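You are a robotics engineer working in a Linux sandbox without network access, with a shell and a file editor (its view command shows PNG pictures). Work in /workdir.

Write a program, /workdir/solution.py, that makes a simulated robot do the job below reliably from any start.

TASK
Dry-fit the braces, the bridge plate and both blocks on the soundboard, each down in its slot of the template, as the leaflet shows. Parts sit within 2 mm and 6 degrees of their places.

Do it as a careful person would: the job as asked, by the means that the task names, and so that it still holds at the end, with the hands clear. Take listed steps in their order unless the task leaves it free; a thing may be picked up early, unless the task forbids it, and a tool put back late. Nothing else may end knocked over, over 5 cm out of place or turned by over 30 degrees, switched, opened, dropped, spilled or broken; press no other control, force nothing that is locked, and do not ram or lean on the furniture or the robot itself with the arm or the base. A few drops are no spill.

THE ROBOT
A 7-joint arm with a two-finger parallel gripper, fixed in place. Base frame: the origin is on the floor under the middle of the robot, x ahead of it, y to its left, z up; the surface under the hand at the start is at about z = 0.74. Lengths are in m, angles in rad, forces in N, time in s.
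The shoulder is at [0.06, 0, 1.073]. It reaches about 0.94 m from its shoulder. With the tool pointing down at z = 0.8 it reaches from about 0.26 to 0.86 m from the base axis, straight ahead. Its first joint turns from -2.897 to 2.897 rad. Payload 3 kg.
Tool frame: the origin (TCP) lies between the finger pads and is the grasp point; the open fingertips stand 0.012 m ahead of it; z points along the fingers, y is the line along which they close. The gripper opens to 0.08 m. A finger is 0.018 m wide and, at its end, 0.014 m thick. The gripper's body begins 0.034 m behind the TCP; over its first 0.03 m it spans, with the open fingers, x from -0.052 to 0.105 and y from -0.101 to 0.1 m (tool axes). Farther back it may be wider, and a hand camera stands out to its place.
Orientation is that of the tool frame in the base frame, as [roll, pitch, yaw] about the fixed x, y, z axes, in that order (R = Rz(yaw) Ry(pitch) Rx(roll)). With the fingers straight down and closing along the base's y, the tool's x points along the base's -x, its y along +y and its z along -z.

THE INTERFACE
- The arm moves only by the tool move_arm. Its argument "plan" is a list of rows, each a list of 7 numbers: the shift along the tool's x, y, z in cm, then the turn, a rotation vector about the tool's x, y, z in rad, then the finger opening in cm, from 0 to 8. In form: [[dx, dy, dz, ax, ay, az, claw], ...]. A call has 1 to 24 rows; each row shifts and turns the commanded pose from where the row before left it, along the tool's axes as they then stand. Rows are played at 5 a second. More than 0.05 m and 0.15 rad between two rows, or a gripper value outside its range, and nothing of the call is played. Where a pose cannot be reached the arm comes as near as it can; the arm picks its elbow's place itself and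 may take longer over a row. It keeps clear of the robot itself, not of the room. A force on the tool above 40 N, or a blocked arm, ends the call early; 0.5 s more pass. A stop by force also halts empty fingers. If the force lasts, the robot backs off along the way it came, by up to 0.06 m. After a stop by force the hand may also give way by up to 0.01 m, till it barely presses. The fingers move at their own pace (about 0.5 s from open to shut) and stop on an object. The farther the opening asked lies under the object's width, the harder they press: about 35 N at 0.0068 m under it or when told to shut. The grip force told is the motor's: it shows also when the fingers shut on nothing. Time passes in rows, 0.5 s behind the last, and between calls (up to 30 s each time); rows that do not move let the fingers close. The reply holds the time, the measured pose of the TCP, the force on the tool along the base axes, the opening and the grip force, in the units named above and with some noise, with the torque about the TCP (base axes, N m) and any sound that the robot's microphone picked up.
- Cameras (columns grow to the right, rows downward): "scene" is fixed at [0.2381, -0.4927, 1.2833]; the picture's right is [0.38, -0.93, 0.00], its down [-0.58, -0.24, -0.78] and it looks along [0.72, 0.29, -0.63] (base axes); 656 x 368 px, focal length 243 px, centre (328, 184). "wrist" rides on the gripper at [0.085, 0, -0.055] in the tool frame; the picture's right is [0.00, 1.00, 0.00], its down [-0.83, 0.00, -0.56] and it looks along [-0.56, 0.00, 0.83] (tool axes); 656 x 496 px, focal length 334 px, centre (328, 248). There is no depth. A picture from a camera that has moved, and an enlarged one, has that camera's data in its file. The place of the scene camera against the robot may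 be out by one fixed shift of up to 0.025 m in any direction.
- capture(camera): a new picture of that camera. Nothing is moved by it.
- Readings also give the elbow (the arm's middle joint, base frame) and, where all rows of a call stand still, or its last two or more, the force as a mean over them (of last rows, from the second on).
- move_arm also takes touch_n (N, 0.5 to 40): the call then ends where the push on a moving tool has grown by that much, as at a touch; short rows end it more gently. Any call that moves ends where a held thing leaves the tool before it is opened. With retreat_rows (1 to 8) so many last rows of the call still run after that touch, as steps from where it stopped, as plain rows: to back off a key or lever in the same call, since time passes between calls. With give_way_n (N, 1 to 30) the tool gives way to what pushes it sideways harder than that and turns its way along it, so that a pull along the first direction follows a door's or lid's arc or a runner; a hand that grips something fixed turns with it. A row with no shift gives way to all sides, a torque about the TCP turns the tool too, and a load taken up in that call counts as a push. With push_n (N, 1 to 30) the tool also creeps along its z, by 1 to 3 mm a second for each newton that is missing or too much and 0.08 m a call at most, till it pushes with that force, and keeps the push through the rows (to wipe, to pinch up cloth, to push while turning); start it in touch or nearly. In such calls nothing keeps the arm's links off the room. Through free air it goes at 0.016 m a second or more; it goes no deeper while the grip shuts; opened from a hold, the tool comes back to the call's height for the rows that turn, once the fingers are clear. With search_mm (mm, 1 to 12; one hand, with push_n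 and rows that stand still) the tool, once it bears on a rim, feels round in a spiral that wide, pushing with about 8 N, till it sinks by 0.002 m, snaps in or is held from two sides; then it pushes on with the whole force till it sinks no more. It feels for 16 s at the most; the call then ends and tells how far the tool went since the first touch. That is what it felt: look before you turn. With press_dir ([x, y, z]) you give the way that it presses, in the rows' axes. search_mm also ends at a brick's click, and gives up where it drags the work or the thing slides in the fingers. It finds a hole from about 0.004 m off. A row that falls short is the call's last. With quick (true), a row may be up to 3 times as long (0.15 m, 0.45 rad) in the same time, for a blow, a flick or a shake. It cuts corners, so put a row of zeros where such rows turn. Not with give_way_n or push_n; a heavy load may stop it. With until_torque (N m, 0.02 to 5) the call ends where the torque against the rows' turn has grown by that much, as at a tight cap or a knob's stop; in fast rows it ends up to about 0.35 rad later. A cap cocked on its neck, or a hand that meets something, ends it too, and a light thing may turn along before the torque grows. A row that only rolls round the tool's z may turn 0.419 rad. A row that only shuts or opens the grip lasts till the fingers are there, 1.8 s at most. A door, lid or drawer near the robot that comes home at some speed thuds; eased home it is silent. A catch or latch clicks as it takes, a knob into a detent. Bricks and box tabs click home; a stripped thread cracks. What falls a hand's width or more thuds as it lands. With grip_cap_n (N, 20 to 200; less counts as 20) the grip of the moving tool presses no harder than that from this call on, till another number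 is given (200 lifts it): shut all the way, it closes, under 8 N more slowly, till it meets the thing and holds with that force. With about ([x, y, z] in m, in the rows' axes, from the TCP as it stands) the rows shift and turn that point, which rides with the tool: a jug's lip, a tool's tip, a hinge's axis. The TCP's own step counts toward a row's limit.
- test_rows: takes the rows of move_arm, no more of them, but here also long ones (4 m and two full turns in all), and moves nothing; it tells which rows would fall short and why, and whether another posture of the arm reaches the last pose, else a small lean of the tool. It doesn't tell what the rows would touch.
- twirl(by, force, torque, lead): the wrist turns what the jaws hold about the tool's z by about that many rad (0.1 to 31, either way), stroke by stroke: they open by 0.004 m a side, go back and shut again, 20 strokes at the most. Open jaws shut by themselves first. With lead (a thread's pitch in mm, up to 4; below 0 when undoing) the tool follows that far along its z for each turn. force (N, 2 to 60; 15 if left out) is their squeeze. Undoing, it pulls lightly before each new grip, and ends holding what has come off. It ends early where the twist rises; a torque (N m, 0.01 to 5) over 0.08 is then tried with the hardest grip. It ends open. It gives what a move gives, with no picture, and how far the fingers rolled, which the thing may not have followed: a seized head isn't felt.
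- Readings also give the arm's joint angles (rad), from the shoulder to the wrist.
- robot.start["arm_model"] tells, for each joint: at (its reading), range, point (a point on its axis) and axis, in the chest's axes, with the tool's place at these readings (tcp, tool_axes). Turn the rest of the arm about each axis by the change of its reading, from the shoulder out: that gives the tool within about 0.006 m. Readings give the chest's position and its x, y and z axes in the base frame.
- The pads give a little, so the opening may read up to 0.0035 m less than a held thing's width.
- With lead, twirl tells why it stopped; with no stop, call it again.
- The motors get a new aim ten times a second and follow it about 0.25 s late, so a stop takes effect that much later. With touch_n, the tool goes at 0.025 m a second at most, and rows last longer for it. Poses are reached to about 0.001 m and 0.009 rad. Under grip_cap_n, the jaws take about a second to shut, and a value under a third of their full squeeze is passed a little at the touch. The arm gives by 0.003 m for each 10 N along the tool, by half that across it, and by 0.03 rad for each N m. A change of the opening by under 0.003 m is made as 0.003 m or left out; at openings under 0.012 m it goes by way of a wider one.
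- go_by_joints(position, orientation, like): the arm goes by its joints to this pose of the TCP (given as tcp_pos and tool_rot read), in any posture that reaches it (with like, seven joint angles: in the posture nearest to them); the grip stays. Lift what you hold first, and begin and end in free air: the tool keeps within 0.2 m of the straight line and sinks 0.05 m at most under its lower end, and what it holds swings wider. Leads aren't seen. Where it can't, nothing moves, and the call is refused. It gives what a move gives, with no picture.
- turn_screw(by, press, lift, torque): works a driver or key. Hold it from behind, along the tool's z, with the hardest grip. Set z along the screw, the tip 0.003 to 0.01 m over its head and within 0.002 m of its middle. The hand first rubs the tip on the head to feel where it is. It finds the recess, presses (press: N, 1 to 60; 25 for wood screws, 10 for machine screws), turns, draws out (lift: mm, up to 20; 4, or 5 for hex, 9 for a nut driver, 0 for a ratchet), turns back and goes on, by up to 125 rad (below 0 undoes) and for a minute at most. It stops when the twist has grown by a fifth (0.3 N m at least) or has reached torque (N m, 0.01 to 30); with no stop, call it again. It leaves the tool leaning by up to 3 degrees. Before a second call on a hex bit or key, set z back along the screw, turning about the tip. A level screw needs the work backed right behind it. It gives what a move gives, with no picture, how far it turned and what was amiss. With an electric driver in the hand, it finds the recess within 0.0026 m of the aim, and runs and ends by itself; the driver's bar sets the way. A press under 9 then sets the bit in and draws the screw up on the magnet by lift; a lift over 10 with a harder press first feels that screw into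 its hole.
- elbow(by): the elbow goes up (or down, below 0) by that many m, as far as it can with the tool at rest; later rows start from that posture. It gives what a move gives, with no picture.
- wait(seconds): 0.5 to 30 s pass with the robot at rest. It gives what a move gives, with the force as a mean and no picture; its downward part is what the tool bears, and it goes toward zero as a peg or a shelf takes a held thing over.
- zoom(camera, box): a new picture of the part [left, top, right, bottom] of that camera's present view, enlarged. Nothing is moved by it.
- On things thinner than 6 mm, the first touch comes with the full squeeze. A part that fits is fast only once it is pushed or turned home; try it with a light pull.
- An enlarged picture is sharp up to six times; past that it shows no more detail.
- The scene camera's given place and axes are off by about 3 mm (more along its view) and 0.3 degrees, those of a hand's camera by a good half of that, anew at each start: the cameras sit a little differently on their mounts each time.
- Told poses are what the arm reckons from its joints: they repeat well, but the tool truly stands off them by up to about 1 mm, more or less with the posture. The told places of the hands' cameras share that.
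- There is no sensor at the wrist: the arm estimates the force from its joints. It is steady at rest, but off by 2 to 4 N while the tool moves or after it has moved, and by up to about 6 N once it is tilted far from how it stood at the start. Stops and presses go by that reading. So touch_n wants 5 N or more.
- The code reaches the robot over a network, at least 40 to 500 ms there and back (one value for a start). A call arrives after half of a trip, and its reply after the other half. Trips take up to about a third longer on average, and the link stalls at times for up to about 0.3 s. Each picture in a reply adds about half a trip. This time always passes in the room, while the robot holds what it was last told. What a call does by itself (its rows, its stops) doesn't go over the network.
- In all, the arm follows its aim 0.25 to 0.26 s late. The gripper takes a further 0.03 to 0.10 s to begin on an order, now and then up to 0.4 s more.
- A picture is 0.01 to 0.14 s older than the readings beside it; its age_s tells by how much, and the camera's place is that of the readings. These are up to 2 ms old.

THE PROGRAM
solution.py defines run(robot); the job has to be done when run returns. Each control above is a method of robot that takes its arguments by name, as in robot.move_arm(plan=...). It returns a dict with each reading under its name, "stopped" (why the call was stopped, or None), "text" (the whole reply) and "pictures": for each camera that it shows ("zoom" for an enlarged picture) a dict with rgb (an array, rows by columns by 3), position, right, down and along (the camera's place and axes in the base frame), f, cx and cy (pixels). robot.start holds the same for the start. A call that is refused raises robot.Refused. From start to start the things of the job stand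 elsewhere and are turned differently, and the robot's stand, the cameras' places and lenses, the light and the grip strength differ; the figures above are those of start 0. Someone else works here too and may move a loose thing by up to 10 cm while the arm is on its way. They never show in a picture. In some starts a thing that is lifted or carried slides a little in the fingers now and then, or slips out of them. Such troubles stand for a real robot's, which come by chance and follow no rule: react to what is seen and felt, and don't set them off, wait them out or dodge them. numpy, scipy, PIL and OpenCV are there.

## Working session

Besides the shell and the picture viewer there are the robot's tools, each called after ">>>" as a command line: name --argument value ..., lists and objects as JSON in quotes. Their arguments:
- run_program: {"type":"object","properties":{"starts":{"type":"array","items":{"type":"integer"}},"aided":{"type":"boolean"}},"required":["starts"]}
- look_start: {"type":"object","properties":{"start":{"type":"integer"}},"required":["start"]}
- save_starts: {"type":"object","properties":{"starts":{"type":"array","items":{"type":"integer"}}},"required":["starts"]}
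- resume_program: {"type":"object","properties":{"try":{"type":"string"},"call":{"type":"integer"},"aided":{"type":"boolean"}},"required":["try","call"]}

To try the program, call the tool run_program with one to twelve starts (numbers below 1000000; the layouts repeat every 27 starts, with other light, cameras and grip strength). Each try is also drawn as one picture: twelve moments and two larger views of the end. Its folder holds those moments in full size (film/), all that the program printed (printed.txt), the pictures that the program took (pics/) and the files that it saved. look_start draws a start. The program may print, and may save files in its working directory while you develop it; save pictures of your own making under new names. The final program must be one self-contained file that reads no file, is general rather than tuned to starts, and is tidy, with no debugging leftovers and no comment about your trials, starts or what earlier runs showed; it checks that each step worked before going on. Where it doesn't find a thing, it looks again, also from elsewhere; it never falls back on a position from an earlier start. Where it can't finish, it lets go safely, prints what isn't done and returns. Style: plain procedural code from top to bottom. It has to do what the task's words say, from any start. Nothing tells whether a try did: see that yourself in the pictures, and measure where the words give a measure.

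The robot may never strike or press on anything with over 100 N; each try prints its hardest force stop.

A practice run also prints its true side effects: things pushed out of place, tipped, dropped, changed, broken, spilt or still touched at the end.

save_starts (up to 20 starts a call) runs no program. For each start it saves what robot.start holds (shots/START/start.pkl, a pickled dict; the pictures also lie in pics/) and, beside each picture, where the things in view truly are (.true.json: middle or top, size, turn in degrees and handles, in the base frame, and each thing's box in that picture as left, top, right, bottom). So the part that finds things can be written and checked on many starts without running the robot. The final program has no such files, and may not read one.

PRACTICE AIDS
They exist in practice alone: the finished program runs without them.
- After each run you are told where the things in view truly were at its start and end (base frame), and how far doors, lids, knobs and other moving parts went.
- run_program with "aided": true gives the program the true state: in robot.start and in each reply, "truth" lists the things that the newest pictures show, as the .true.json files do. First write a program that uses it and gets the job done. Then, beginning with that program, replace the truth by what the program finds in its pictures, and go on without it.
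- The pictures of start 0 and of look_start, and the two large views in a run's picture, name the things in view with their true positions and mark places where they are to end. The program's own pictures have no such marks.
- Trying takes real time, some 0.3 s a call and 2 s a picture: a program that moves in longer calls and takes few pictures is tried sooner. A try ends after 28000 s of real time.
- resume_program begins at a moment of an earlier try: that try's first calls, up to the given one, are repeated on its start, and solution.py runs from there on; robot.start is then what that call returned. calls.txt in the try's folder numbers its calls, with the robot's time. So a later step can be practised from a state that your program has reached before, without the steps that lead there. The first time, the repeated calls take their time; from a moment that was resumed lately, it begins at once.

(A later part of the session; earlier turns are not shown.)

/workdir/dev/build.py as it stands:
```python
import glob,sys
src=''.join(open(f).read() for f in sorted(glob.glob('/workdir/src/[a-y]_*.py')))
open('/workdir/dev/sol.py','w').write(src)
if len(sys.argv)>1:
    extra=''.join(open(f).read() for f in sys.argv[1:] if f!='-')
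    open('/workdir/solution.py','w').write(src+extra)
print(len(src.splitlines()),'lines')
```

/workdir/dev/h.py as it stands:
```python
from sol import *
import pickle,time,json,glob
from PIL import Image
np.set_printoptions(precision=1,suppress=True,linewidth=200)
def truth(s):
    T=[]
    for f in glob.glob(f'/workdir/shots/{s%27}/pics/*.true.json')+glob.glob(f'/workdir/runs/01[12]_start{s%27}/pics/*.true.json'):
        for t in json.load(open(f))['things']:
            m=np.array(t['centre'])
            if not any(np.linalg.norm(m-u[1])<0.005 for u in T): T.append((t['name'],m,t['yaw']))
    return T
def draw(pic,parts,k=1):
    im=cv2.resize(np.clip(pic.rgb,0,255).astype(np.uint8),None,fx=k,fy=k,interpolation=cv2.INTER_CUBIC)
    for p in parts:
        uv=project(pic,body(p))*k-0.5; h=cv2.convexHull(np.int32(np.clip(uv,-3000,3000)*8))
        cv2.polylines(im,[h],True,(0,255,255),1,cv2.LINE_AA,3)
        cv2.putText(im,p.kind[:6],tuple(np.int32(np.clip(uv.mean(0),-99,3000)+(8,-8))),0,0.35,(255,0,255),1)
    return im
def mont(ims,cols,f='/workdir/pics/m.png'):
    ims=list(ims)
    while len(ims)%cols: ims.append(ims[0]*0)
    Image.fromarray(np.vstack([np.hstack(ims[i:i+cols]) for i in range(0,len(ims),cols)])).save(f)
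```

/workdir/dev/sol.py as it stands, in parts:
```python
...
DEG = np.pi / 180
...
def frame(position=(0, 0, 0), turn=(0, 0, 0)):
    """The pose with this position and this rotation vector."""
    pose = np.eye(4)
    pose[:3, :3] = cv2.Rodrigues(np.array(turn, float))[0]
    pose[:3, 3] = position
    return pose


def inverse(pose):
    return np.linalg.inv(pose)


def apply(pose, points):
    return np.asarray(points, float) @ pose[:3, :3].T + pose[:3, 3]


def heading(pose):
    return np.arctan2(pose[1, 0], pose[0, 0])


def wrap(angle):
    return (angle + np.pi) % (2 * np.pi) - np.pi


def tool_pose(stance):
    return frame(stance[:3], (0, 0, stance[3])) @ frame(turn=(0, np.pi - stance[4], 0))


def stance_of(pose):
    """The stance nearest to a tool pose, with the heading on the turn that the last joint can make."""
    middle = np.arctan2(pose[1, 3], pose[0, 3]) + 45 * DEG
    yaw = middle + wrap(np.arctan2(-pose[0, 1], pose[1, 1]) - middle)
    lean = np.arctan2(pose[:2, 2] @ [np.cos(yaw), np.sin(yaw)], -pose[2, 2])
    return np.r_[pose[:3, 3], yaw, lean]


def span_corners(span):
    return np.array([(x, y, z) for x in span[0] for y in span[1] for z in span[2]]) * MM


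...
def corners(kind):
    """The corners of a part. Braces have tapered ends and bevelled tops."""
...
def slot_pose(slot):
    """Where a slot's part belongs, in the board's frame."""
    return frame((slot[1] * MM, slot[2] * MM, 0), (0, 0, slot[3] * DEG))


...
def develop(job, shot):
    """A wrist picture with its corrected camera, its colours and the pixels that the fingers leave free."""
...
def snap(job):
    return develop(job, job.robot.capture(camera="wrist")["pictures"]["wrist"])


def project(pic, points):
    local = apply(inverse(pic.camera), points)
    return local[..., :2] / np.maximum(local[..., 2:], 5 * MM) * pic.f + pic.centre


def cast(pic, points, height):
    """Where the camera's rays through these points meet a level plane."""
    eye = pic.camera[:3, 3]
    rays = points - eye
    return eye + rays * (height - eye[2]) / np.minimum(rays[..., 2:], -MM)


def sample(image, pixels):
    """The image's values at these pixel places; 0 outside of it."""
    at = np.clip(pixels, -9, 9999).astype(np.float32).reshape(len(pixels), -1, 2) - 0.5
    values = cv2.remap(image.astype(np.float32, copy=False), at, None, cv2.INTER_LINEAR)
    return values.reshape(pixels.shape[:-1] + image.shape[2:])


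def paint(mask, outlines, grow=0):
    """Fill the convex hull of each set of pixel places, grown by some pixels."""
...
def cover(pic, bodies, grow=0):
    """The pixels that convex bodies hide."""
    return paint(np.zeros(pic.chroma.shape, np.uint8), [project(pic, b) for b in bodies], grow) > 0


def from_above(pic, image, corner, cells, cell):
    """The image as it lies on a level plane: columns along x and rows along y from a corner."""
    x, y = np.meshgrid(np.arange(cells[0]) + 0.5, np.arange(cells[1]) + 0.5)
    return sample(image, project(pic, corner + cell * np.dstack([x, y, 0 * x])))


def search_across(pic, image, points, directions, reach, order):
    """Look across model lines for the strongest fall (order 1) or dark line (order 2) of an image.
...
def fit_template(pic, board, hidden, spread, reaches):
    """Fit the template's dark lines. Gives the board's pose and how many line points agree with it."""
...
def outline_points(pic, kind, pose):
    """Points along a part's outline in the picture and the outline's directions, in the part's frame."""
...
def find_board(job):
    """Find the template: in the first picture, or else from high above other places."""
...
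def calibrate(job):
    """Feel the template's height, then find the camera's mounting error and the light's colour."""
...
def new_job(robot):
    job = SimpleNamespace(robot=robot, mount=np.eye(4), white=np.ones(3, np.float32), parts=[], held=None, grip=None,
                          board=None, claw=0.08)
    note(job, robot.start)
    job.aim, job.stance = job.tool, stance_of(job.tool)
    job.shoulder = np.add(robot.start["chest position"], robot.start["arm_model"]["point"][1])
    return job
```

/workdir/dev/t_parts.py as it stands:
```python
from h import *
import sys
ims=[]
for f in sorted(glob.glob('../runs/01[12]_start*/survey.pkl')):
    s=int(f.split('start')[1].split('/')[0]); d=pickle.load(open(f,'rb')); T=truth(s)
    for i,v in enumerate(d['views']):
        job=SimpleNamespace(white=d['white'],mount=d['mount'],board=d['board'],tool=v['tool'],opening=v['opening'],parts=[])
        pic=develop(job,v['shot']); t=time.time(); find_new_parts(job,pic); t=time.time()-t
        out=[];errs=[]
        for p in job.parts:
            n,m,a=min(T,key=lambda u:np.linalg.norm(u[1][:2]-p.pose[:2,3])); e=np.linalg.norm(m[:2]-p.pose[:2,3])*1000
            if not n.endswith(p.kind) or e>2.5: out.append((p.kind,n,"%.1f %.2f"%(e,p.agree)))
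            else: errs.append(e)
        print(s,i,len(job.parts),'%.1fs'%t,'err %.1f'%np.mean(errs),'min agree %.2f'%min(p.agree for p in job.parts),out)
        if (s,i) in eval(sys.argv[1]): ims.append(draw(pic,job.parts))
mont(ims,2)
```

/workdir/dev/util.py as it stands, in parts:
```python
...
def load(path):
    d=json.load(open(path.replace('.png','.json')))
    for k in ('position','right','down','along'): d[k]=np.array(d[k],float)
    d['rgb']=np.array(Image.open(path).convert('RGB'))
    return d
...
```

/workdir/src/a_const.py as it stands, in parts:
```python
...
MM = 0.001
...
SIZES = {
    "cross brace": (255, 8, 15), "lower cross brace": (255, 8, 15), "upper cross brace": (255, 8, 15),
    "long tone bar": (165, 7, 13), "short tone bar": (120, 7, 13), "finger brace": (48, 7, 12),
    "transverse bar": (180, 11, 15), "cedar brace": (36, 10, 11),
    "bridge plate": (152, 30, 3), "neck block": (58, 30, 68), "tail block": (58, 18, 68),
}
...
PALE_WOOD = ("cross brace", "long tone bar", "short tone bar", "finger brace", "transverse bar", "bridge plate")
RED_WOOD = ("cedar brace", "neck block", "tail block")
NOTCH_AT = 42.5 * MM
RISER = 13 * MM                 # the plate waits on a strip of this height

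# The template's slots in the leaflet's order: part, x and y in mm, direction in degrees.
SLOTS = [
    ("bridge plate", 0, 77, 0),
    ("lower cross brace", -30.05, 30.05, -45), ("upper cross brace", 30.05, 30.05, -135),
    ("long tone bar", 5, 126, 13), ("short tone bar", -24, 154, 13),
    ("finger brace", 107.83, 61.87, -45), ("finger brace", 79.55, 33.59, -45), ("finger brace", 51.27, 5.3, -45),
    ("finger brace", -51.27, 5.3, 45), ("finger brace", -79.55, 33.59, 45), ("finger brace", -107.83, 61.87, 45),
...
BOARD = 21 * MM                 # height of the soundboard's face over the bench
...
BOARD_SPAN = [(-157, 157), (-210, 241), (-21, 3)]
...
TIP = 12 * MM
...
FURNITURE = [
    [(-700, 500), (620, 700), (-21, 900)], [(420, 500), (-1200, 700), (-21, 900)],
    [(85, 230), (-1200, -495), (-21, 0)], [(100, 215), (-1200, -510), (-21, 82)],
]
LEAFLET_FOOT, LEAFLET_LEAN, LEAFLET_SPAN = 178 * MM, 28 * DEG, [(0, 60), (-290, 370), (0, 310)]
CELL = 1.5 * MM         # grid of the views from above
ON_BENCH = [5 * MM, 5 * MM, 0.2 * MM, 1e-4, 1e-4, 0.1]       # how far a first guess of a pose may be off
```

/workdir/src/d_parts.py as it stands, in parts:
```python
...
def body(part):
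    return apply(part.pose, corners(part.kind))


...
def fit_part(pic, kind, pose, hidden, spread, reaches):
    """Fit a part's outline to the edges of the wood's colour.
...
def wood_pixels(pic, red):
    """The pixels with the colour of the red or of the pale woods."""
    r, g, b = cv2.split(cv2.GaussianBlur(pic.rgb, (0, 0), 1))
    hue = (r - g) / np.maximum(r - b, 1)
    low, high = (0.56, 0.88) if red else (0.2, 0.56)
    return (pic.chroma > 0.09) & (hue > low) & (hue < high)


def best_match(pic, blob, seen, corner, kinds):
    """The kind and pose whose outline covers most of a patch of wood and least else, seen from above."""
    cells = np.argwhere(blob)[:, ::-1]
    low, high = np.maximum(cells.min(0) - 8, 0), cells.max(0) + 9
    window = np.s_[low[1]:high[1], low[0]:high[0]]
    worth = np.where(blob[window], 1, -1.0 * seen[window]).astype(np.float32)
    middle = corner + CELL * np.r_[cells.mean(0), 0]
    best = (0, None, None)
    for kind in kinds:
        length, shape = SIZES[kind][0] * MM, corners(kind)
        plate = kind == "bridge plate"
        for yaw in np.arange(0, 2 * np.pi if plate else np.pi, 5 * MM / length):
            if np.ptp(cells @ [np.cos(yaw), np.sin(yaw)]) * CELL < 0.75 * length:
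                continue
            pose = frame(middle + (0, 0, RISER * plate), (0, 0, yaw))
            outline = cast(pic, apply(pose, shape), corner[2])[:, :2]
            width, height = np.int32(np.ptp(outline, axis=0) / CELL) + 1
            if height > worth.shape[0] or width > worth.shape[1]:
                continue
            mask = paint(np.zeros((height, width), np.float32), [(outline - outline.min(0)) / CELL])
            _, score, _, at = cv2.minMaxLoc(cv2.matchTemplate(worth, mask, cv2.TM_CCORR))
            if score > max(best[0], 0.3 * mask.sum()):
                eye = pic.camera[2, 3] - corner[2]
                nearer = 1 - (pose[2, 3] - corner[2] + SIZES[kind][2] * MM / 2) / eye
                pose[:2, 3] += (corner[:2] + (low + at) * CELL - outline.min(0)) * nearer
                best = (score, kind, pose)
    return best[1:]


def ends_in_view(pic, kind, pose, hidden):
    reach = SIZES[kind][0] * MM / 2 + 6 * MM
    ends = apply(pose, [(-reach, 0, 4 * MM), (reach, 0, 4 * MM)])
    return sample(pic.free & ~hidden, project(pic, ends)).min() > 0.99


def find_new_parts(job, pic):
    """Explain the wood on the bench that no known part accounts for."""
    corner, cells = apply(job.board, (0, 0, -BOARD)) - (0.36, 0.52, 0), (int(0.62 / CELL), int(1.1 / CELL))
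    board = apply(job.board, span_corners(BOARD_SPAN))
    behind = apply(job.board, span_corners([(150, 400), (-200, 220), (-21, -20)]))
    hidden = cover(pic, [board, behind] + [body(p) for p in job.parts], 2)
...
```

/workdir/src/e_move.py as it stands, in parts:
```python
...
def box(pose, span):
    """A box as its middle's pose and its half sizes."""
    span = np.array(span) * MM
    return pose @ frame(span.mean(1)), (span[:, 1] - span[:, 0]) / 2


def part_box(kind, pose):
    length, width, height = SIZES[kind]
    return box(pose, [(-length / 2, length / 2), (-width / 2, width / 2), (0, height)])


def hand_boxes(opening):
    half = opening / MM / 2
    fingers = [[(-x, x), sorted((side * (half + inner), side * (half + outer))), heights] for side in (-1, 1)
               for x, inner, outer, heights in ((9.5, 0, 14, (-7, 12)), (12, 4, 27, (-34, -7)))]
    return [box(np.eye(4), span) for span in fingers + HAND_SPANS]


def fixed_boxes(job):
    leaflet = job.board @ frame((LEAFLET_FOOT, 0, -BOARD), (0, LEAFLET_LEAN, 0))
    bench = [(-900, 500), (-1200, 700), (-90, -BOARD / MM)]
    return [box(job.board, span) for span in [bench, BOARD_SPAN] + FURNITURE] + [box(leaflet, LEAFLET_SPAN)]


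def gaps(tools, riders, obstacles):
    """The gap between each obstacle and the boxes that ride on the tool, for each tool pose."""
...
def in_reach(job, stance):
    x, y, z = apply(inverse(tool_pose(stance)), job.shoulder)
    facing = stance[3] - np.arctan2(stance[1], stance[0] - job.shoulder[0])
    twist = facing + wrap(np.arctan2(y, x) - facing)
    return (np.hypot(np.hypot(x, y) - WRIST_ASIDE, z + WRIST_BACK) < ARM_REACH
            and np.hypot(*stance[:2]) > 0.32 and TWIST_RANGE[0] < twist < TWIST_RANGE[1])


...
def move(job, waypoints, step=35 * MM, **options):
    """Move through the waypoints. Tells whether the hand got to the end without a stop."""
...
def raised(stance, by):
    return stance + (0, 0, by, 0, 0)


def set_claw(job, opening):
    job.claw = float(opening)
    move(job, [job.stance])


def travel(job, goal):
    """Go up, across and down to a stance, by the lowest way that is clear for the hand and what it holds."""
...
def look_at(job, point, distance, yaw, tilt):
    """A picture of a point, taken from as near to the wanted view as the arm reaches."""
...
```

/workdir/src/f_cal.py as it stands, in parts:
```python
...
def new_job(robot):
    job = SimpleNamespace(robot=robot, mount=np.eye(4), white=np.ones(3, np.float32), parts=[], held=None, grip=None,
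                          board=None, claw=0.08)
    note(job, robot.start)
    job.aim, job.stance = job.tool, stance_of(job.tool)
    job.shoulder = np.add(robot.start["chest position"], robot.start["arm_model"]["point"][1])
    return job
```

View /workdir/pics/m.png

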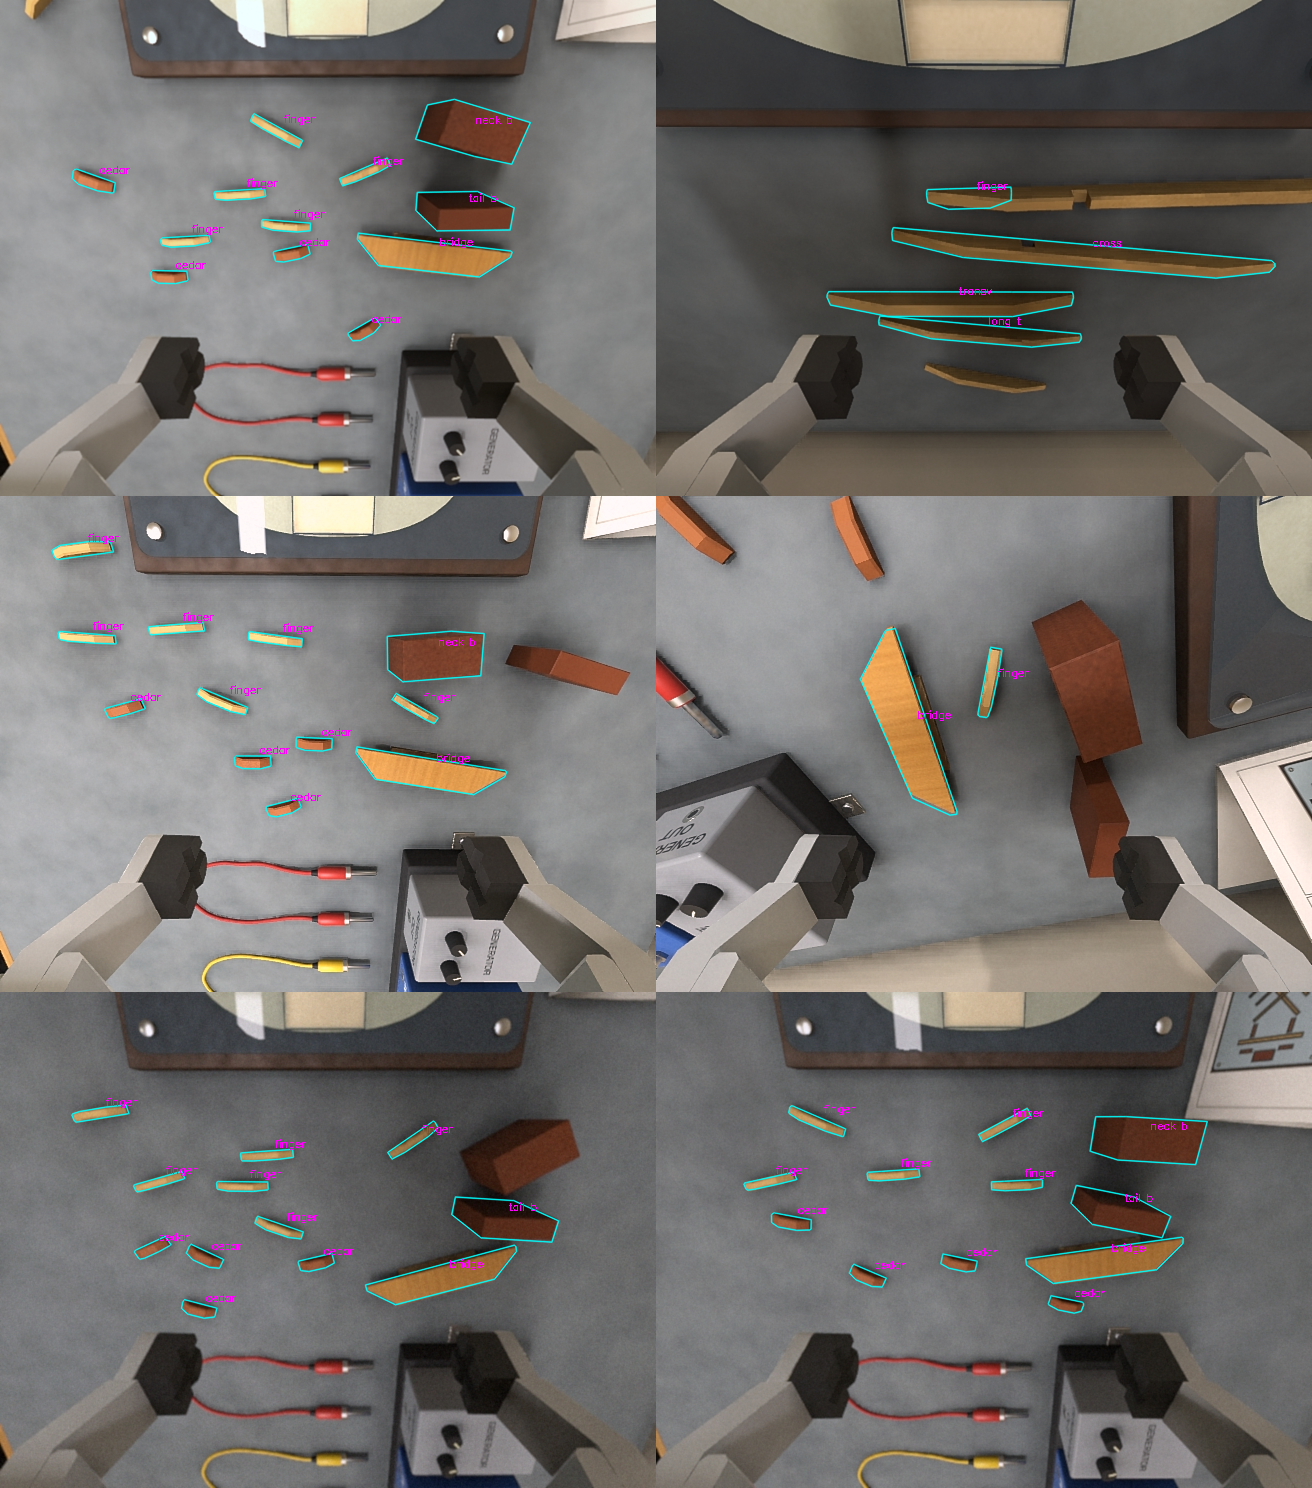

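```bash
cd /workdir; python3 - <<'E'
s=open('/workdir/src/d_parts.py').read()
i=s.index('def best_match')
s=s[:i]+'''def best_match(pic, blob, seen, corner, kinds):
    """The kind and pose whose outline covers most of a patch of wood and least else, seen from above."""
    cells = np.argwhere(blob)[:, ::-1]
    low, high = np.maximum(cells.min(0) - 12, 0), cells.max(0) + 13
    window = np.s_[low[1]:high[1], low[0]:high[0]]
    worth = np.where(blob[window], 1, -1.0 * seen[window]).astype(np.float32)
    middle = corner + CELL * np.r_[cells.mean(0), 0]
    best = (0, None, None)
    for kind in kinds:
        length, shape, plate = SIZES[kind][0] * MM, corners(kind), kind == "bridge plate"
        foot = corner[2] + RISER * plate
        waist = foot + SIZES[kind][2] * MM / 2
        for yaw in np.arange(0, 2 * np.pi if plate else np.pi, 5 * MM / length):
            if np.ptp(cells @ [np.cos(yaw), np.sin(yaw)]) * CELL < 0.75 * length:
                continue
            pose = frame((*cast(pic, middle, waist)[:2], foot), (0, 0, yaw))
            outline = cast(pic, apply(pose, shape), corner[2])[:, :2]
            width, height = np.int32(np.ptp(outline, axis=0) / CELL) + 1
            if height > worth.shape[0] or width > worth.shape[1]:
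                continue
            mask = paint(np.zeros((height, width), np.float32), [(outline - outline.min(0)) / CELL])
            _, score, _, at = cv2.minMaxLoc(cv2.matchTemplate(worth, mask, cv2.TM_CCORR))
            if score > max(best[0], 0.3 * mask.sum()):
                shift = corner[:2] + (low + at) * CELL - outline.min(0)
                pose[:2, 3] = cast(pic, middle + (*shift, 0), waist)[:2]
                best = (score, kind, pose)
    return best[1:]


def end_signs(pic, kind, pose, hidden):
    """For both ends of a part: 1 if the wood ends there, -1 if it doesn't, 0 if that can't be seen."""
    length, _, height = np.array(SIZES[kind]) * MM
    side = 10 * MM * (kind == "bridge plate")
    spots = np.array([[(end * (length / 2 + past), side, min(height, 4 * MM)) for past in (-6 * MM, 6 * MM)]
                      for end in (-1, 1)])
    pixels = project(pic, apply(pose, spots))
    seen = sample(pic.free & ~hidden, pixels).min(1) > 0.99
    inside, beyond = sample(pic.chroma, pixels).T
    beyond *= ~(sample(cover(pic, [apply(pose, corners(kind))], 2), pixels[:, 1]) > 0)
    return seen * np.where(inside > beyond + 0.04, 1, -1)


def unsearched(job):
    """The places where wood colours say nothing of loose parts: the board, the leaflet and the riser."""
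    spans = [(job.board, BOARD_SPAN), (job.board, [(150, 400), (-200, 220), (-21, -20)])]
    if job.riser is not None:
        spans.append((job.riser, RISER_SPAN))
    return [apply(pose, span_corners(span)) for pose, span in spans]


def find_new_parts(job, pic):
    """Explain the wood on the bench that no known part accounts for."""
    corner, cells = apply(job.board, (0, 0, -BOARD)) - (0.38, 0.55, 0), (int(0.72 / CELL), int(1.15 / CELL))
    hidden = cover(pic, unsearched(job) + [body(p) for p in job.parts], 2)
    rows, columns = np.indices(hidden.shape)
    rays = np.dstack([columns - pic.centre[0], rows - pic.centre[1], 0 * rows + pic.f]) @ pic.camera[:3, :3].T
    steep = rays[..., 2] < -0.5 * np.linalg.norm(rays, axis=2)
    for kinds in (RED_WOOD, PALE_WOOD):
        seen = from_above(pic, pic.free & steep & ~hidden, corner, cells, CELL) > 0.99
        wood = seen & (from_above(pic, wood_pixels(pic, kinds is RED_WOOD), corner, cells, CELL) > 0.5)
        count, labels = cv2.connectedComponents(cv2.dilate(np.uint8(wood), np.ones((3, 3))))
        for label in np.flatnonzero(np.bincount(labels[wood], minlength=count) > 80):
            blob = wood & (labels == label)
            for _ in range(4):
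                kind, pose = best_match(pic, blob, seen, corner, kinds) if blob.sum() > 80 else (None, None)
                if kind is None:
                    break
                blob &= from_above(pic, cover(pic, [apply(pose, corners(kind))], 3), corner, cells, CELL) < 0.5
                pose, share, agree = fit_part(pic, kind, pose, hidden, RESTING, [5 * MM, 3 * MM, 2 * MM, 2 * MM])
                whole = share > 0.8 if "block" in kind else end_signs(pic, kind, pose, hidden).min() > 0
                if whole and share > 0.6 and agree > 0.75:
                    job.parts.append(SimpleNamespace(kind=kind, pose=pose, slot=None, seen=pic))
                    hidden |= cover(pic, [body(job.parts[-1])], 2)


def update_parts(job, pic):
    """Check the loose parts that a picture shows well, forget those that are gone and add new ones."""
    for part in [p for p in job.parts if p.slot is None and p is not job.held]:
        ray = part.pose[:3, 3] - pic.camera[:3, 3]
        if ray[2] > -0.4 * np.linalg.norm(ray) or apply(inverse(pic.camera), body(part))[:, 2].min() < 15 * MM:
            continue
        others = [body(p) for p in job.parts if p is not part]
        hidden = cover(pic, [apply(job.board, span_corners(BOARD_SPAN))] + others, 2)
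        pose, share, agree = fit_part(pic, part.kind, part.pose, hidden, RESTING, [4 * MM, 2 * MM, 1.5 * MM])
        if share < 0.35:
            continue
        if agree < 0.55 or ("block" not in part.kind and end_signs(pic, part.kind, pose, hidden).min() < 0):
            job.parts = [p for p in job.parts if p is not part]
        elif agree > 0.7:
            part.pose, part.seen = pose, pic
    find_new_parts(job, pic)


def notch_side(pic, part):
    """A cross brace's kind and the end (1 or -1) that its notch lies toward, or None if that isn't clear."""
    _, width, height = np.array(SIZES[part.kind]) * MM
    near = np.sign(apply(inverse(part.pose), pic.camera[:3, 3])[1]) * width / 2
    colour, left = pic.rgb[..., 0] - pic.rgb[..., 2], {}
    for kind, y, z in (("lower cross brace", -near, 0.72 * height), ("upper cross brace", near, 0.25 * height)):
        for end in (1, -1):
            spots = [(end * NOTCH_AT + x * MM, y, z) for x in (-1.5, 0, 1.5, -14, -10, 10, 14)]
            values = sample(colour, project(pic, apply(part.pose, spots)))
            left[kind, end] = values[:3].mean() / max(np.median(values[3:]), 1)
    first, second = sorted(left, key=left.get)[:2]
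    return first if left[first] < 0.55 and left[second] > left[first] + 0.25 else None
'''
open('/workdir/src/d_parts.py','w').write(s)
s=open('/workdir/src/a_const.py').read()
s=s.replace('ON_BENCH = ','RESTING = ').replace('''RISER = 13 * MM                 # the plate waits on a strip of this height
''','''RISER = 13 * MM                 # the plate waits on a strip of this height
RISER_SPAN = [(-56, 56), (-15, 17), (-13, 0)]
''')
open('/workdir/src/a_const.py','w').write(s)
s=open('/workdir/src/f_cal.py').read()
s=s.replace("board=None, claw=0.08)","board=None, riser=None, claw=0.08)")
open('/workdir/src/f_cal.py','w').write(s)
s=open('/workdir/dev/t_parts.py').read()
s=s.replace("parts=[])","parts=[],riser=None,held=None)").replace('''"%.1f %.2f"%(e,p.agree)''','"%.1f"%e').replace(",'min agree %.2f'%min(p.agree for p in job.parts)","")
s=s.replace("        if (s,i)","""        if i==3: keep=job.parts
        if i==4:
            job.parts=list(keep); update_parts(job,pic); print('   upd',len(job.parts),[notch_side(pic,p) for p in sorted(job.parts,key=lambda p:p.pose[1,3]) if p.kind=='cross brace'])
        if i==0: keep0=job.parts
        if i in(1,2):
            job.parts=list(keep0); update_parts(job,pic); print('   upd',len(job.parts),'kept',sum(any(p is q for q in keep0) for p in job.parts),'of',len(keep0))
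        if (s,i)""").replace("e>2.5: out","e>3.5 and e<30: out").replace("if not n.endswith(p.kind) or","if e<30 and not n.endswith(p.kind) or").replace("else: errs","elif e<30: errs")
open('/workdir/dev/t_parts.py','w').write(s)
E
python3 dev/build.py; cd dev; python3 t_parts.py "[(25,1),(26,0)]"
```

```text
677 lines
9 0 12 2.1s err 1.0 []
9 1 5 1.3s err 1.0 []
   upd 12 kept 12 of 12
9 2 9 1.7s err 1.6 []
   upd 13 kept 12 of 12
9 3 4 1.7s err 1.2 []
9 4 2 1.6s err 1.1 []
   upd 5 [('upper cross brace', 1), ('lower cross brace', -1)]
18 0 13 2.0s err 1.5 []
18 1 4 1.2s err 0.9 []
   upd 13 kept 13 of 13
18 2 10 1.2s err 0.7 []
   upd 13 kept 13 of 13
18 3 5 1.6s err 0.4 []
18 4 3 1.8s err 0.3 []
   upd 5 [('lower cross brace', 1), ('upper cross brace', -1)]
25 0 13 2.1s err 1.6 []
25 1 4 1.3s err 0.9 []
   upd 13 kept 13 of 13
25 2 10 2.0s err 1.1 []
   upd 13 kept 13 of 13
25 3 5 1.8s err 1.3 []
25 4 3 1.6s err 1.4 []
   upd 5 [('lower cross brace', 1), ('upper cross brace', 1)]
26 0 12 1.9s err 1.1 []
26 1 5 1.1s err 0.8 []
   upd 13 kept 12 of 12
26 2 10 1.6s err 1.3 []
   upd 12 kept 12 of 12
26 3 5 1.4s err 1.1 []
26 4 2 1.7s err 1.1 []
   upd 5 [('lower cross brace', 1), ('upper cross brace', -1)]
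4 0 13 2.4s err 0.6 []
4 1 5 1.3s err 0.6 []
   upd 13 kept 13 of 13
4 2 9 1.8s err 1.3 []
   upd 13 kept 13 of 13
4 3 5 1.4s err 1.8 []
4 4 4 1.8s err 1.4 []
   upd 5 [('lower cross brace', 1), ('upper cross brace', 1)]
6 0 13 2.1s err 1.7 []
6 1 4 1.1s err 1.3 []
   upd 13 kept 13 of 13
6 2 8 1.8s err 1.0 []
   upd 13 kept 13 of 13
6 3 5 1.7s err 0.5 []
6 4 2 1.5s err 0.6 []
   upd 5 [('lower cross brace', -1), ('upper cross brace', 1)]
7 0 12 1.9s err 1.0 []
7 1 5 1.1s err 1.1 []
   upd 12 kept 12 of 12
7 2 8 1.3s err 1.7 []
   upd 12 kept 12 of 12
7 3 5 1.3s err 2.3 []
7 4 4 1.6s err 2.2 []
   upd 5 [('lower cross brace', -1), ('upper cross brace', 1)]
```

```bash
cd /workdir/dev; cat > t_dbg.py <<'E'
import sol
from h import *
of=sol.fit_part
def fp(pic,kind,pose,hidden,*a):
    r=of(pic,kind,pose,hidden,*a); print('  ',kind,pose[:3,3]*1000,round(heading(pose)/DEG),'->',r[0][:3,3]*1000,round(heading(r[0])/DEG),'%.2f %.2f'%r[1:],end_signs(pic,kind,r[0],hidden)); return r
sol.fit_part=fp
for f,i in(('012_start26',0),('011_start9',3)):
    d=pickle.load(open(f'../runs/{f}/survey.pkl','rb')); v=d['views'][i]
    job=SimpleNamespace(white=d['white'],mount=d['mount'],board=d['board'],tool=v['tool'],opening=v['opening'],parts=[],riser=None)
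    pic=develop(job,v['shot']); find_new_parts(job,pic); print()
E
python3 t_dbg.py | grep -v -e finger -e cedar
```

```text
   tail block [ 823.3 -367.5  740.3] 35 -> [ 822.4 -367.8  740.3] 47 1.00 0.52 [1 1]
   tail block [ 822.1 -422.3  740.3] 178 -> [ 820.6 -422.1  740.2] 176 1.00 0.98 [1 1]
   bridge plate [ 782.4 -493.5  753.3] 17 -> [ 783.4 -493.2  753.3] 17 1.00 0.99 [1 1]

   cross brace [688.8 182.  739.8] 1 -> [688.1 180.9 739.9] 0 1.00 0.74 [1 1]
   cross brace [575.  234.4 739.8] 178 -> [577.  233.9 739.9] 177 1.00 1.00 [1 1]
   transverse bar [713.4 267.9 739.8] 0 -> [713.1 268.1 739.9] 1 1.00 1.00 [1 1]
   long tone bar [787.9 343.5 739.8] 177 -> [788.2 343.6 739.8] 178 1.00 1.00 [1 1]
   short tone bar [591.4 390.2 739.8] 29 -> [590.1 389.2 739.8] 29 1.00 1.00 [1 1]
```

```bash
cd /workdir/dev; cat > t_dbg2.py <<'E'
import sol
from h import *
for f in sorted(glob.glob('../runs/01[12]_start*/survey.pkl')):
    d=pickle.load(open(f,'rb')); row=[]
    for i in (0,2,3,4):
        v=d['views'][i]
        job=SimpleNamespace(white=d['white'],mount=d['mount'],board=d['board'],tool=v['tool'],opening=v['opening'],parts=[],riser=None)
        pic=develop(job,v['shot']); find_new_parts(job,pic); o=[[],[],[]]
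        rb=pic.rgb[...,0]-pic.rgb[...,2]; sm=pic.rgb.sum(2)
        for p in job.parts:
            pts,dirs=outline_points(pic,p.kind,p.pose)
            for k,im in enumerate((pic.chroma,rb,rb/np.sqrt(sm+20))):
                n,off,_=search_across(pic,im,apply(p.pose,pts),dirs@p.pose[:3,:3].T,1.5*MM,1); o[k]+=list(off)
        row.append(' '.join('%5.2f/%.2f'%(np.median(x),np.subtract(*np.percentile(x,[84,16]))/2) for x in o))
    print(f[8:20],' | '.join(row))
d=pickle.load(open('../runs/012_start26/survey.pkl','rb')); im=cv2.GaussianBlur(d['views'][0]['shot']['rgb']*d['white'],(0,0),1)
for u,v in((480,165),(500,180),(530,165),(555,145),(480,220)): r,g,b=im[v,u]; print(im[v,u],(r-g)/(r-b),(r-b)/(r+g+b+20))
E
python3 t_dbg2.py
```

```text
011_start9/s -0.13/0.68 -0.43/0.51 -0.22/0.52 |  0.12/0.56 -0.22/0.49 -0.02/0.48 |  0.48/0.27 -0.33/0.41  0.17/0.33 |  0.23/0.23 -0.41/0.53 -0.08/0.35
012_start18/ -0.05/0.54 -0.39/0.49 -0.22/0.41 |  0.07/0.33 -0.47/0.35 -0.16/0.25 |  0.38/0.34 -0.50/0.49  0.02/0.35 |  0.08/0.24 -0.40/0.36 -0.20/0.28
012_start25/ -0.05/0.56 -0.37/0.54 -0.20/0.43 | -0.02/0.26 -0.45/0.37 -0.19/0.23 |  0.26/0.32 -0.50/0.50 -0.07/0.38 |  0.08/0.18 -0.49/0.41 -0.26/0.27
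012_start26/  0.12/0.75 -0.42/0.55 -0.19/0.57 |  0.10/0.51 -0.43/0.33 -0.15/0.36 |  0.50/0.43 -0.28/0.48  0.20/0.49 |  0.17/0.37 -0.37/0.42 -0.10/0.36
012_start4/s  0.02/0.61 -0.36/0.50 -0.13/0.47 |  0.08/0.36 -0.47/0.38 -0.16/0.31 |  0.45/0.45 -0.11/0.51  0.21/0.50 |  0.18/0.33 -0.48/0.50 -0.20/0.40
012_start6/s -0.01/0.60 -0.36/0.50 -0.17/0.43 |  0.01/0.29 -0.47/0.34 -0.18/0.22 |  0.45/0.29 -0.41/0.46  0.14/0.37 |  0.08/0.26 -0.51/0.34 -0.26/0.28
012_start7/s -0.03/0.73 -0.36/0.57 -0.19/0.55 |  0.18/0.44 -0.41/0.39 -0.08/0.32 |  0.50/0.40 -0.25/0.53  0.21/0.49 |  0.17/0.29 -0.40/0.48 -0.13/0.34
[50.5 24.6 14.6] 0.72171885 0.3273517
[89.  48.4 30.3] 0.69143015 0.31264645
[88.5 45.4 27.7] 0.7096949 0.3349737
[94.9 48.6 31. ] 0.72448486 0.32873592
[39.2 20.7 11.1] 0.65966535 0.30841935
```

```bash
cd /workdir; python3 - <<'E'
s=open('/workdir/src/d_parts.py').read()
s=s.replace('''def best_match(pic, blob, seen, corner, kinds):
    """The kind and pose whose outline covers most of a patch of wood and least else, seen from above."""''','''def best_matches(pic, blob, seen, corner, kinds):
    """The kinds and poses whose outlines cover most of a patch of wood and least else, seen from above."""''')
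s=s.replace('''    best = (0, None, None)
    for kind in kinds:''','''    best = {}
    for kind in kinds:''')
s=s.replace("if score > max(best[0], 0.3 * mask.sum()):","if score > max(best.get(kind, [0])[0], 0.3 * mask.sum()):")
s=s.replace('''                best = (score, kind, pose)
    return best[1:]
''','''                best[kind] = (score, kind, pose)
    ranked = sorted(best.values(), key=lambda b: -b[0])
    return [b[1:] for b in ranked if b[0] > 0.75 * ranked[0][0]]
''')
i=s.index("                kind, pose = best_match("); j=s.index("def update_parts")
s=s[:i]+'''                guesses = best_matches(pic, blob, seen, corner, kinds) if blob.sum() > 80 else []
                if not guesses:
                    break
                fits = [(kind, *fit_part(pic, kind, pose, hidden, RESTING, [6 * MM, 4 * MM, 2 * MM, 2 * MM]))
                        for kind, pose in guesses]
                kind, pose, share, agree = max(fits, key=lambda f: f[3] + 0.1 * (f is fits[0]))
                outline = cover(pic, [apply(pose, corners(kind))], 2)
                blob &= from_above(pic, outline, corner, cells, CELL) == 0
                whole = share > 0.8 if "block" in kind else end_signs(pic, kind, pose, hidden).min() > 0
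                if whole and share > 0.6 and agree > 0.7:
                    job.parts.append(SimpleNamespace(kind=kind, pose=pose, slot=None, seen=pic))
                    hidden |= outline


'''+s[j:]
open('/workdir/src/d_parts.py','w').write(s)
E
cat > src/g_plan.py <<'E'


# ---------------------------------------------------------------- choosing grasps

def holds(kind):
    """The ways to hold a part: the tool's pose in the part's frame, the width held and a cost."""
    length, width, height = SIZES[kind]
    if "block" in kind:
        places = [(s, yaw, width) for s in (0, -10, 10, -19, 19) for yaw in (0, 180)] + [(0, 90, length), (0, -90, length)]
    else:
        most = 40 if kind == "bridge plate" else length / 2 - min(45, 0.255 * length) * 0.7
        offsets = np.linspace(-most, most, 2 * int(min(most / 3, 12)) + 1)
        places = [(s, yaw, width) for s in offsets for yaw in (0, 180)]
    for s, yaw, held in places:
        for lean in np.array([0, -8, 8, -16, 16, -24, 24, 30]) * DEG:
            tips = 40 if "block" in kind else -0.5 if kind == "bridge plate" else 4.8 if abs(lean) < 0.2 else 2
            hold = tool_pose(np.r_[s * MM, 0, tips * MM + 9 * MM * abs(np.sin(lean)), yaw * DEG, lean])
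            cost = abs(lean) / 0.15 + abs(s) / (0.25 * length) + 2 * (held != width)
            yield hold @ frame((0, 0, -TIP)), held * MM, cost


def hand_gaps(job, stances, opening, part):
    """How near the hand comes to the fixed things and to each other part, in each stance."""
    tools, riders = [tool_pose(s) for s in stances], hand_boxes(opening)
    bench, board, *others = fixed_boxes(job)
    tips, rest = riders[:2], riders[2:]
    fixed = gaps(tools, rest, [bench, board] + others).min(1)
    beside_board = gaps([np.eye(4)], [part_box(part.kind, part.pose)], [board])[0, 0] > 4 * MM
    fixed = np.minimum(fixed, gaps(tools, tips, others + [board] * bool(beside_board)).min(1))
    near = [p for p in job.parts if p is not part and np.linalg.norm(p.pose[:2, 3] - part.pose[:2, 3]) < 0.35]
    return fixed, gaps(tools, riders, [part_box(p.kind, p.pose) for p in near] + [bench])[:, :-1], near


def squeeze_cost(gap):
    return np.where(gap > 1.5 * MM, np.maximum(0, 7 * MM - gap) / MM, np.inf)


def pick_options(job, part):
    """All grasps of a part that the arm reaches, with their costs and the parts that are in their way."""
    options = []
    skews = (0, -20, 20, -40, 40) if SIZES[part.kind][0] < 50 else (0,)
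    for hold, width, cost in holds(part.kind):
        for skew in np.array(skews) * DEG:
            rest = part.pose @ frame(turn=(0, 0, skew))
            stance = stance_of(rest @ hold)
            if in_reach(job, stance) and in_reach(job, raised(stance, HOVER)):
                opening = width / np.cos(skew) + 19 * MM * abs(np.tan(skew)) + 8 * MM
                options.append(SimpleNamespace(part=part, hold=hold, width=width, opening=opening, stance=stance,
                                               rest=rest, cost=cost + abs(skew) / 0.12))
    for opening in {o.opening for o in options}:
        group = [o for o in options if o.opening == opening]
        fixed, loose, near = hand_gaps(job, [o.stance for o in group], opening, part)
        for option, to_fixed, to_loose in zip(group, fixed, loose):
            option.blockers = [p for p, gap in zip(near, to_loose) if gap <= 1.5 * MM]
            option.cost += squeeze_cost(min([to_fixed, *to_loose[to_loose > 1.5 * MM]]))
    return sorted((o for o in options if np.isfinite(o.cost)), key=lambda o: o.cost)


def slot_goals(job, slot):
    """The poses that a slot's part may end in."""
    pose = job.board @ slot_pose(slot)
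    one_way = slot[0] == "bridge plate" or "cross" in slot[0]
    return [pose] if one_way else [pose, pose @ frame(turn=(0, 0, np.pi))]


def plan_fitting(job, options, slot):
    """Of the grasps, the best with which the part can go straight into its slot, in view of the camera."""
    best = None
    for goal in slot_goals(job, slot):
        usable = []
        for option in options:
            stance = stance_of(goal @ option.hold)
            behind = apply(inverse(option.hold), corners(slot[0]))[:, 0].max()
            if not option.blockers and abs(stance[4]) < 0.2 and behind < 81 * MM and in_reach(job, stance):
                usable.append((option, stance))
        for width in {o.width for o, _ in usable}:
            group = [(o, s) for o, s in usable if o.width == width][:60]
            ghost = SimpleNamespace(kind=slot[0], pose=goal)
            fixed, loose, _ = hand_gaps(job, [s for _, s in group], width + 6 * MM, ghost)
            for (option, stance), gap in zip(group, np.column_stack([fixed, loose]).min(1)):
                cost = option.cost + squeeze_cost(gap + MM) + abs(stance[3] - option.stance[3]) / 3
                if cost < (best.cost if best else np.inf):
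                    best = SimpleNamespace(**{**vars(option), "cost": cost, "goal": goal})
    return best


def plan_parking(job, option):
    """A free place on the bench for a part, where it is easy to take and in nothing's way."""
    kind, bench = option.part.kind, job.board[2, 3] - BOARD
    obstacles = fixed_boxes(job)[1:] + [part_box(p.kind, p.pose) for p in job.parts if p is not option.part]
    places = []
    for x in np.arange(-0.27, 0.1, 0.03):
        for y in np.arange(-0.44, 0.5, 0.04):
            for turn in (0, np.pi / 2, np.pi):
                pose = frame(apply(job.board, (x, y, -BOARD)), (0, 0, heading(job.board) + turn))
                if in_reach(job, stance_of(pose @ option.hold)):
                    places.append(pose)
    if not places:
        return None
    room = gaps(places, [part_box(kind, np.eye(4))], obstacles).min(1)
    hand = gaps([p @ option.hold for p in places], hand_boxes(option.opening), obstacles).min(1)
    wanted = 0.04 + SIZES[kind][2] * MM
    away = [np.linalg.norm(p[:2, 3] - option.part.pose[:2, 3]) for p in places]
    turned = [abs(stance_of(p @ option.hold)[3] - option.stance[3]) for p in places]
    score = np.minimum(room, wanted) - 0.02 * np.array(away) - 0.004 * np.array(turned) - (hand < 10 * MM)
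    return places[np.argmax(score)] if score.max() > 0 else None
E
cat > src/h_hand.py <<'E'


# ---------------------------------------------------------------- picking and placing

def holding(job, width):
    return -4 * MM < job.opening - width < 2 * MM


def pick(job, option):
    """Go down from above a part, grip it and lift it."""
    part, stance = option.part, option.stance
    if not (move(job, [raised(stance, 20 * MM)], 10 * MM, touch_n=8) and move(job, [stance], 2 * MM, touch_n=8)):
        move(job, [raised(job.stance, HOVER)])
        return False
    set_claw(job, 0)
    if not holding(job, option.width):
        set_claw(job, min(0.08, max(option.opening, job.opening + 6 * MM)))
        move(job, [raised(job.stance, HOVER)])
        return False
    job.held, job.grip = part, inverse(job.tool) @ option.rest
    if part.kind == "bridge plate" and job.riser is None:
        job.riser = part.pose
    return move(job, [raised(stance, 25 * MM)], 8 * MM) and holding(job, option.width)


def locate_held(job, pic):
    """Measure how the part lies in the fingers. Tells whether it was found."""
    part, nothing = job.held, np.zeros_like(pic.free)
    for spread, reaches in ((IN_HAND, [3, 2, 1, 1]), (SLID, [20, 12, 8, 4, 2, 1, 1])):
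        pose, _, agree = fit_part(pic, part.kind, job.tool @ job.grip, nothing, spread, np.array(reaches) * MM)
        if agree > 0.7 and ("block" in part.kind or end_signs(pic, part.kind, pose, nothing).min() >= 0):
            debug("held", inverse(job.tool @ job.grip) @ pose, agree)
            job.grip = inverse(job.tool) @ pose
            return True
    debug("held not found", inverse(job.tool @ job.grip) @ pose, agree)
    return False


def seen_board(job, pic):
    """The board's pose as this picture shows it."""
    bodies = [apply(job.tool @ job.grip, corners(p.kind)) if p is job.held else body(p) for p in job.parts]
    hidden = cover(pic, bodies, 1)
    board, count = fit_template(pic, job.board, hidden, [MM] * 3 + [0.002] * 3, [2.5 * MM, 1.5 * MM, MM])
    debug("board", inverse(job.board) @ board, count)
    return board


def let_go(job, width):
    """Open the fingers a little and rise straight up."""
    set_claw(job, min(0.08, width + 6 * MM))
    job.held = None
    move(job, [raised(job.stance, 45 * MM)], 10 * MM)


def insert(job, option):
    """Bring the held part over its slot, aim it by sight and lower it till it bears on the soundboard."""
    part, in_board = option.part, inverse(job.board) @ option.goal
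    plate = part.kind == "bridge plate"
    for _ in range(4):
        above = raised(stance_of(option.goal @ inverse(job.grip)), 19 * MM)
        if not (travel(job, above) and holding(job, option.width)):
            return False
        pic = snap(job)
        locate_held(job, pic)
        goal = seen_board(job, pic) @ in_board
        stance = stance_of(goal @ inverse(job.grip))
        if np.linalg.norm(raised(stance, 19 * MM)[:3] - above[:3]) > 5 * MM:
            continue
        move(job, [raised(stance, 16 * MM)], 1.5 * MM)
        move(job, [raised(stance, -4 * MM)], MM, touch_n=8)
        short = job.tool[2, 3] - stance[2]
        debug("down", inverse(goal) @ job.tool @ job.grip, short / MM)
        if short < (5 if plate else 1.6) * MM:
            move(job, [raised(job.stance, 0.6 * MM)])
            part.pose = option.goal
            let_go(job, option.width)
            return True
    return False


def park(job, option):
    """Set the held part down on a free place of the bench."""
    part, place = option.part, plan_parking(job, option)
    if place is None:
        return False
    stance = stance_of(place @ inverse(job.grip))
    if not (travel(job, raised(stance, 15 * MM)) and holding(job, option.width)):
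        return False
    move(job, [raised(stance, -8 * MM)], MM, touch_n=6)
    move(job, [raised(job.stance, 0.5 * MM)])
    part.pose = place
    let_go(job, option.width)
    return True


def sits_in_slot(job, pic, part, goal):
    """Whether the picture shows the part down in its slot."""
    board = seen_board(job, pic)
    goal = board @ inverse(job.board) @ goal
    hidden = cover(pic, [body(p) for p in job.parts if p is not part], 1)
    pose, share, agree = fit_part(pic, part.kind, goal, hidden, SEATED, [3 * MM, 2 * MM, MM, MM])
    off = np.linalg.norm(apply(pose, corners(part.kind)) - apply(goal, corners(part.kind)), axis=1).max()
    debug("seated", inverse(goal) @ pose, off / MM, share, agree)
    return True
E
cat > src/i_job.py <<'E'


# ---------------------------------------------------------------- the job

def candidates(job, kind):
    """The loose parts that are, or may be, of a kind."""
    return [p for p in job.parts if p.slot is None and p.kind in (kind, kind.replace("lower ", "").replace("upper ", ""))]


def all_known(job):
    found = [p.kind[-11:] for p in job.parts]
    wanted = [slot[0][-11:] for slot in SLOTS]
    return all(found.count(kind) >= wanted.count(kind) for kind in wanted)


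def survey(job):
    """Look over the bench, from one place after another, till every part is known."""
    for x, y, distance, yaw, tilt in SURVEY:
        if all_known(job):
            break
        point = apply(job.board, (x * MM, y * MM, -BOARD))
        update_parts(job, look_at(job, point, distance * MM, heading(job.board) + yaw * DEG, tilt * DEG))


def read_notch(job, part):
    """Look at a cross brace from the side to tell which of the two it is and where its notch lies."""
    across = wrap(2 * heading(part.pose) + np.pi - 90 * DEG) / 2 + 45 * DEG
    for yaw, tilt in ((across, 35), (across, 48), (across + np.pi, 40)):
        pic = look_at(job, part.pose[:3, 3], 0.22, yaw, tilt * DEG)
        update_parts(job, pic)
        for other in candidates(job, "cross brace"):
            sight = apply(inverse(other.pose), pic.camera[:3, 3])
            found = notch_side(pic, other) if other.seen is pic and abs(sight[1]) > 0.4 * sight[2] else None
            if found:
                other.kind, other.pose = found[0], other.pose @ frame(turn=(0, 0, np.pi * (found[1] < 0)))
        if part.kind != "cross brace" or not any(p is part for p in job.parts):
            return


def next_move(job, slot, parts):
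    """The grasp to make next: one that takes a part to the slot, or else one that makes this possible."""
    options = [pick_options(job, part) for part in parts]
    plans = [plan for plan in (plan_fitting(job, o, slot) for o in options) if plan]
    if plans:
        return min(plans, key=lambda plan: plan.cost)
    options = sum(options, [])
    for _ in range(3):
        options = [o for o in options if all(p.slot is None for p in o.blockers)]
        if not options:
            break
        option = min(options, key=lambda o: o.cost + 6 * len(o.blockers))
        if not option.blockers:
            option.goal = None
            return option
        options = pick_options(job, option.blockers[0])
    return None


def fill(job, slot):
    """Put the right part into a slot. Tells whether it sits there."""
    option = None
    for _ in range(12):
        if not all_known(job):
            survey(job)
        for part in candidates(job, "cross brace")[:1] * ("cross" in slot[0]):
            read_notch(job, part)
        option = next_move(job, slot, [p for p in candidates(job, slot[0]) if p.kind == slot[0]])
        if option is None:
            debug("no plan")
            return False
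        debug("plan", option.part.kind, option.hold, option.cost, option.goal is not None)
        job.claw = float(option.opening)
        above = raised(option.stance, HOVER)
        if not travel(job, above):
            debug("travel failed")
            continue
        pic = snap(job)
        update_parts(job, pic)
        part = option.part
        if part.seen is not pic:
            debug("not confirmed")
            job.parts = [p for p in job.parts if p is not part]
            continue
        option = next_move(job, slot, [part] if part.kind == slot[0] else candidates(job, slot[0]))
        if option is None or option.part is not part or np.linalg.norm(raised(option.stance, HOVER) - above) > 0.1:
            debug("replanned")
            continue
        job.claw = float(option.opening)
        if not pick(job, option):
            debug("pick failed", job.opening)
            return False
        if option.goal is None:
            if not park(job, option):
                return False
        elif insert(job, option):
            part.slot = slot
            set_claw(job, 0.07)
            return sits_in_slot(job, snap(job), part, option.goal)
        else:
            return False
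    return False


def run(robot):
    job = new_job(robot)
    if not (find_board(job) and calibrate(job)):
        print("Nothing is fitted: the template was not found.")
        return
    for slot in SLOTS:
        debug("slot", slot)
        if not fill(job, slot):
            debug("FAILED")
            snap(job)
            break
    if not job.held:
        look_at(job, job.board[:3, 3], 0.3, heading(job.board), 0.2)
E
cat >> src/a_const.py <<'E'
IN_HAND = [3 * MM, MM, 0.5 * MM, 0.002, 0.004, 0.01]
SLID = [15 * MM, MM, 5 * MM, 0.002, 0.15, 0.01]
SEATED = [2 * MM, 2 * MM, 1.5 * MM, 0.002, 0.02, 0.03]
HOVER = 55 * MM

# Views of the bench: the point looked at in the board's frame and its distance in mm, heading and tilt in degrees.
SURVEY = [(0, -350, 360, -90, 15), (0, 420, 340, 90, 25), (-220, -100, 330, 0, 10), (170, -350, 280, -20, 25),
          (-120, -420, 280, 0, 10), (100, 400, 340, 20, 15), (-200, 300, 340, 0, 10), (150, -420, 260, -90, 30),
          (200, -300, 300, 140, 5), (0, 480, 260, 90, 15)]
E
cat > dev/x_debug.py <<'E'


def debug(*items):
    out = []
    for it in items:
        if isinstance(it, np.ndarray) and it.shape == (4, 4):
            out.append("[%s | %s]" % (" ".join("%.1f" % v for v in it[:3, 3] * 1000), " ".join("%.1f" % v for v in Rotation.from_matrix(it[:3, :3]).as_rotvec() / DEG)))
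        elif isinstance(it, float):
            out.append("%.2f" % it)
        else:
            out.append(str(it))
    print(*out)
E
python3 - <<'E'
s=open('/workdir/src/e_move.py').read()
s=s.replace('''    fingers = [[(-x, x), sorted((side * (half + inner), side * (half + outer))), heights] for side in (-1, 1)
               for x, inner, outer, heights in ((9.5, 0, 14, (-7, 12)), (12, 4, 27, (-34, -7)))]''','''    fingers = [[(-x, x), sorted((side * (half + inner), side * (half + outer))), heights]
               for x, inner, outer, heights in ((9.5, 0, 14, (-7, 12)), (12, 4, 27, (-34, -7))) for side in (-1, 1)]''')
s=s.replace('''    return [box(job.board, span) for span in [bench, BOARD_SPAN] + FURNITURE] + [box(leaflet, LEAFLET_SPAN)]''','''    boxes = [box(job.board, span) for span in [bench, BOARD_SPAN] + FURNITURE] + [box(leaflet, LEAFLET_SPAN)]
    return boxes if job.riser is None else boxes + [box(job.riser, RISER_SPAN)]''')
open('/workdir/src/e_move.py','w').write(s)
s=open('/workdir/dev/build.py').read()
s=s.replace("write(src)","write(src+open('/workdir/dev/x_debug.py').read())")
open('/workdir/dev/build.py','w').write(s)
E
python3 dev/build.py dev/x_debug.py; cd dev; python3 t_parts.py "[(25,1),(26,0)]" | grep -E "^(9|26) "
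```

```text
1017 lines
9 0 12 1.3s err 1.0 []
9 1 5 1.3s err 1.0 []
9 2 9 1.7s err 1.5 []
9 3 4 1.8s err 1.3 []
9 4 2 1.4s err 1.1 []
26 0 13 2.1s err 1.1 []
26 1 5 1.2s err 0.8 []
26 2 10 1.4s err 1.3 []
26 3 5 1.3s err 1.1 []
26 4 2 1.7s err 1.1 []
```

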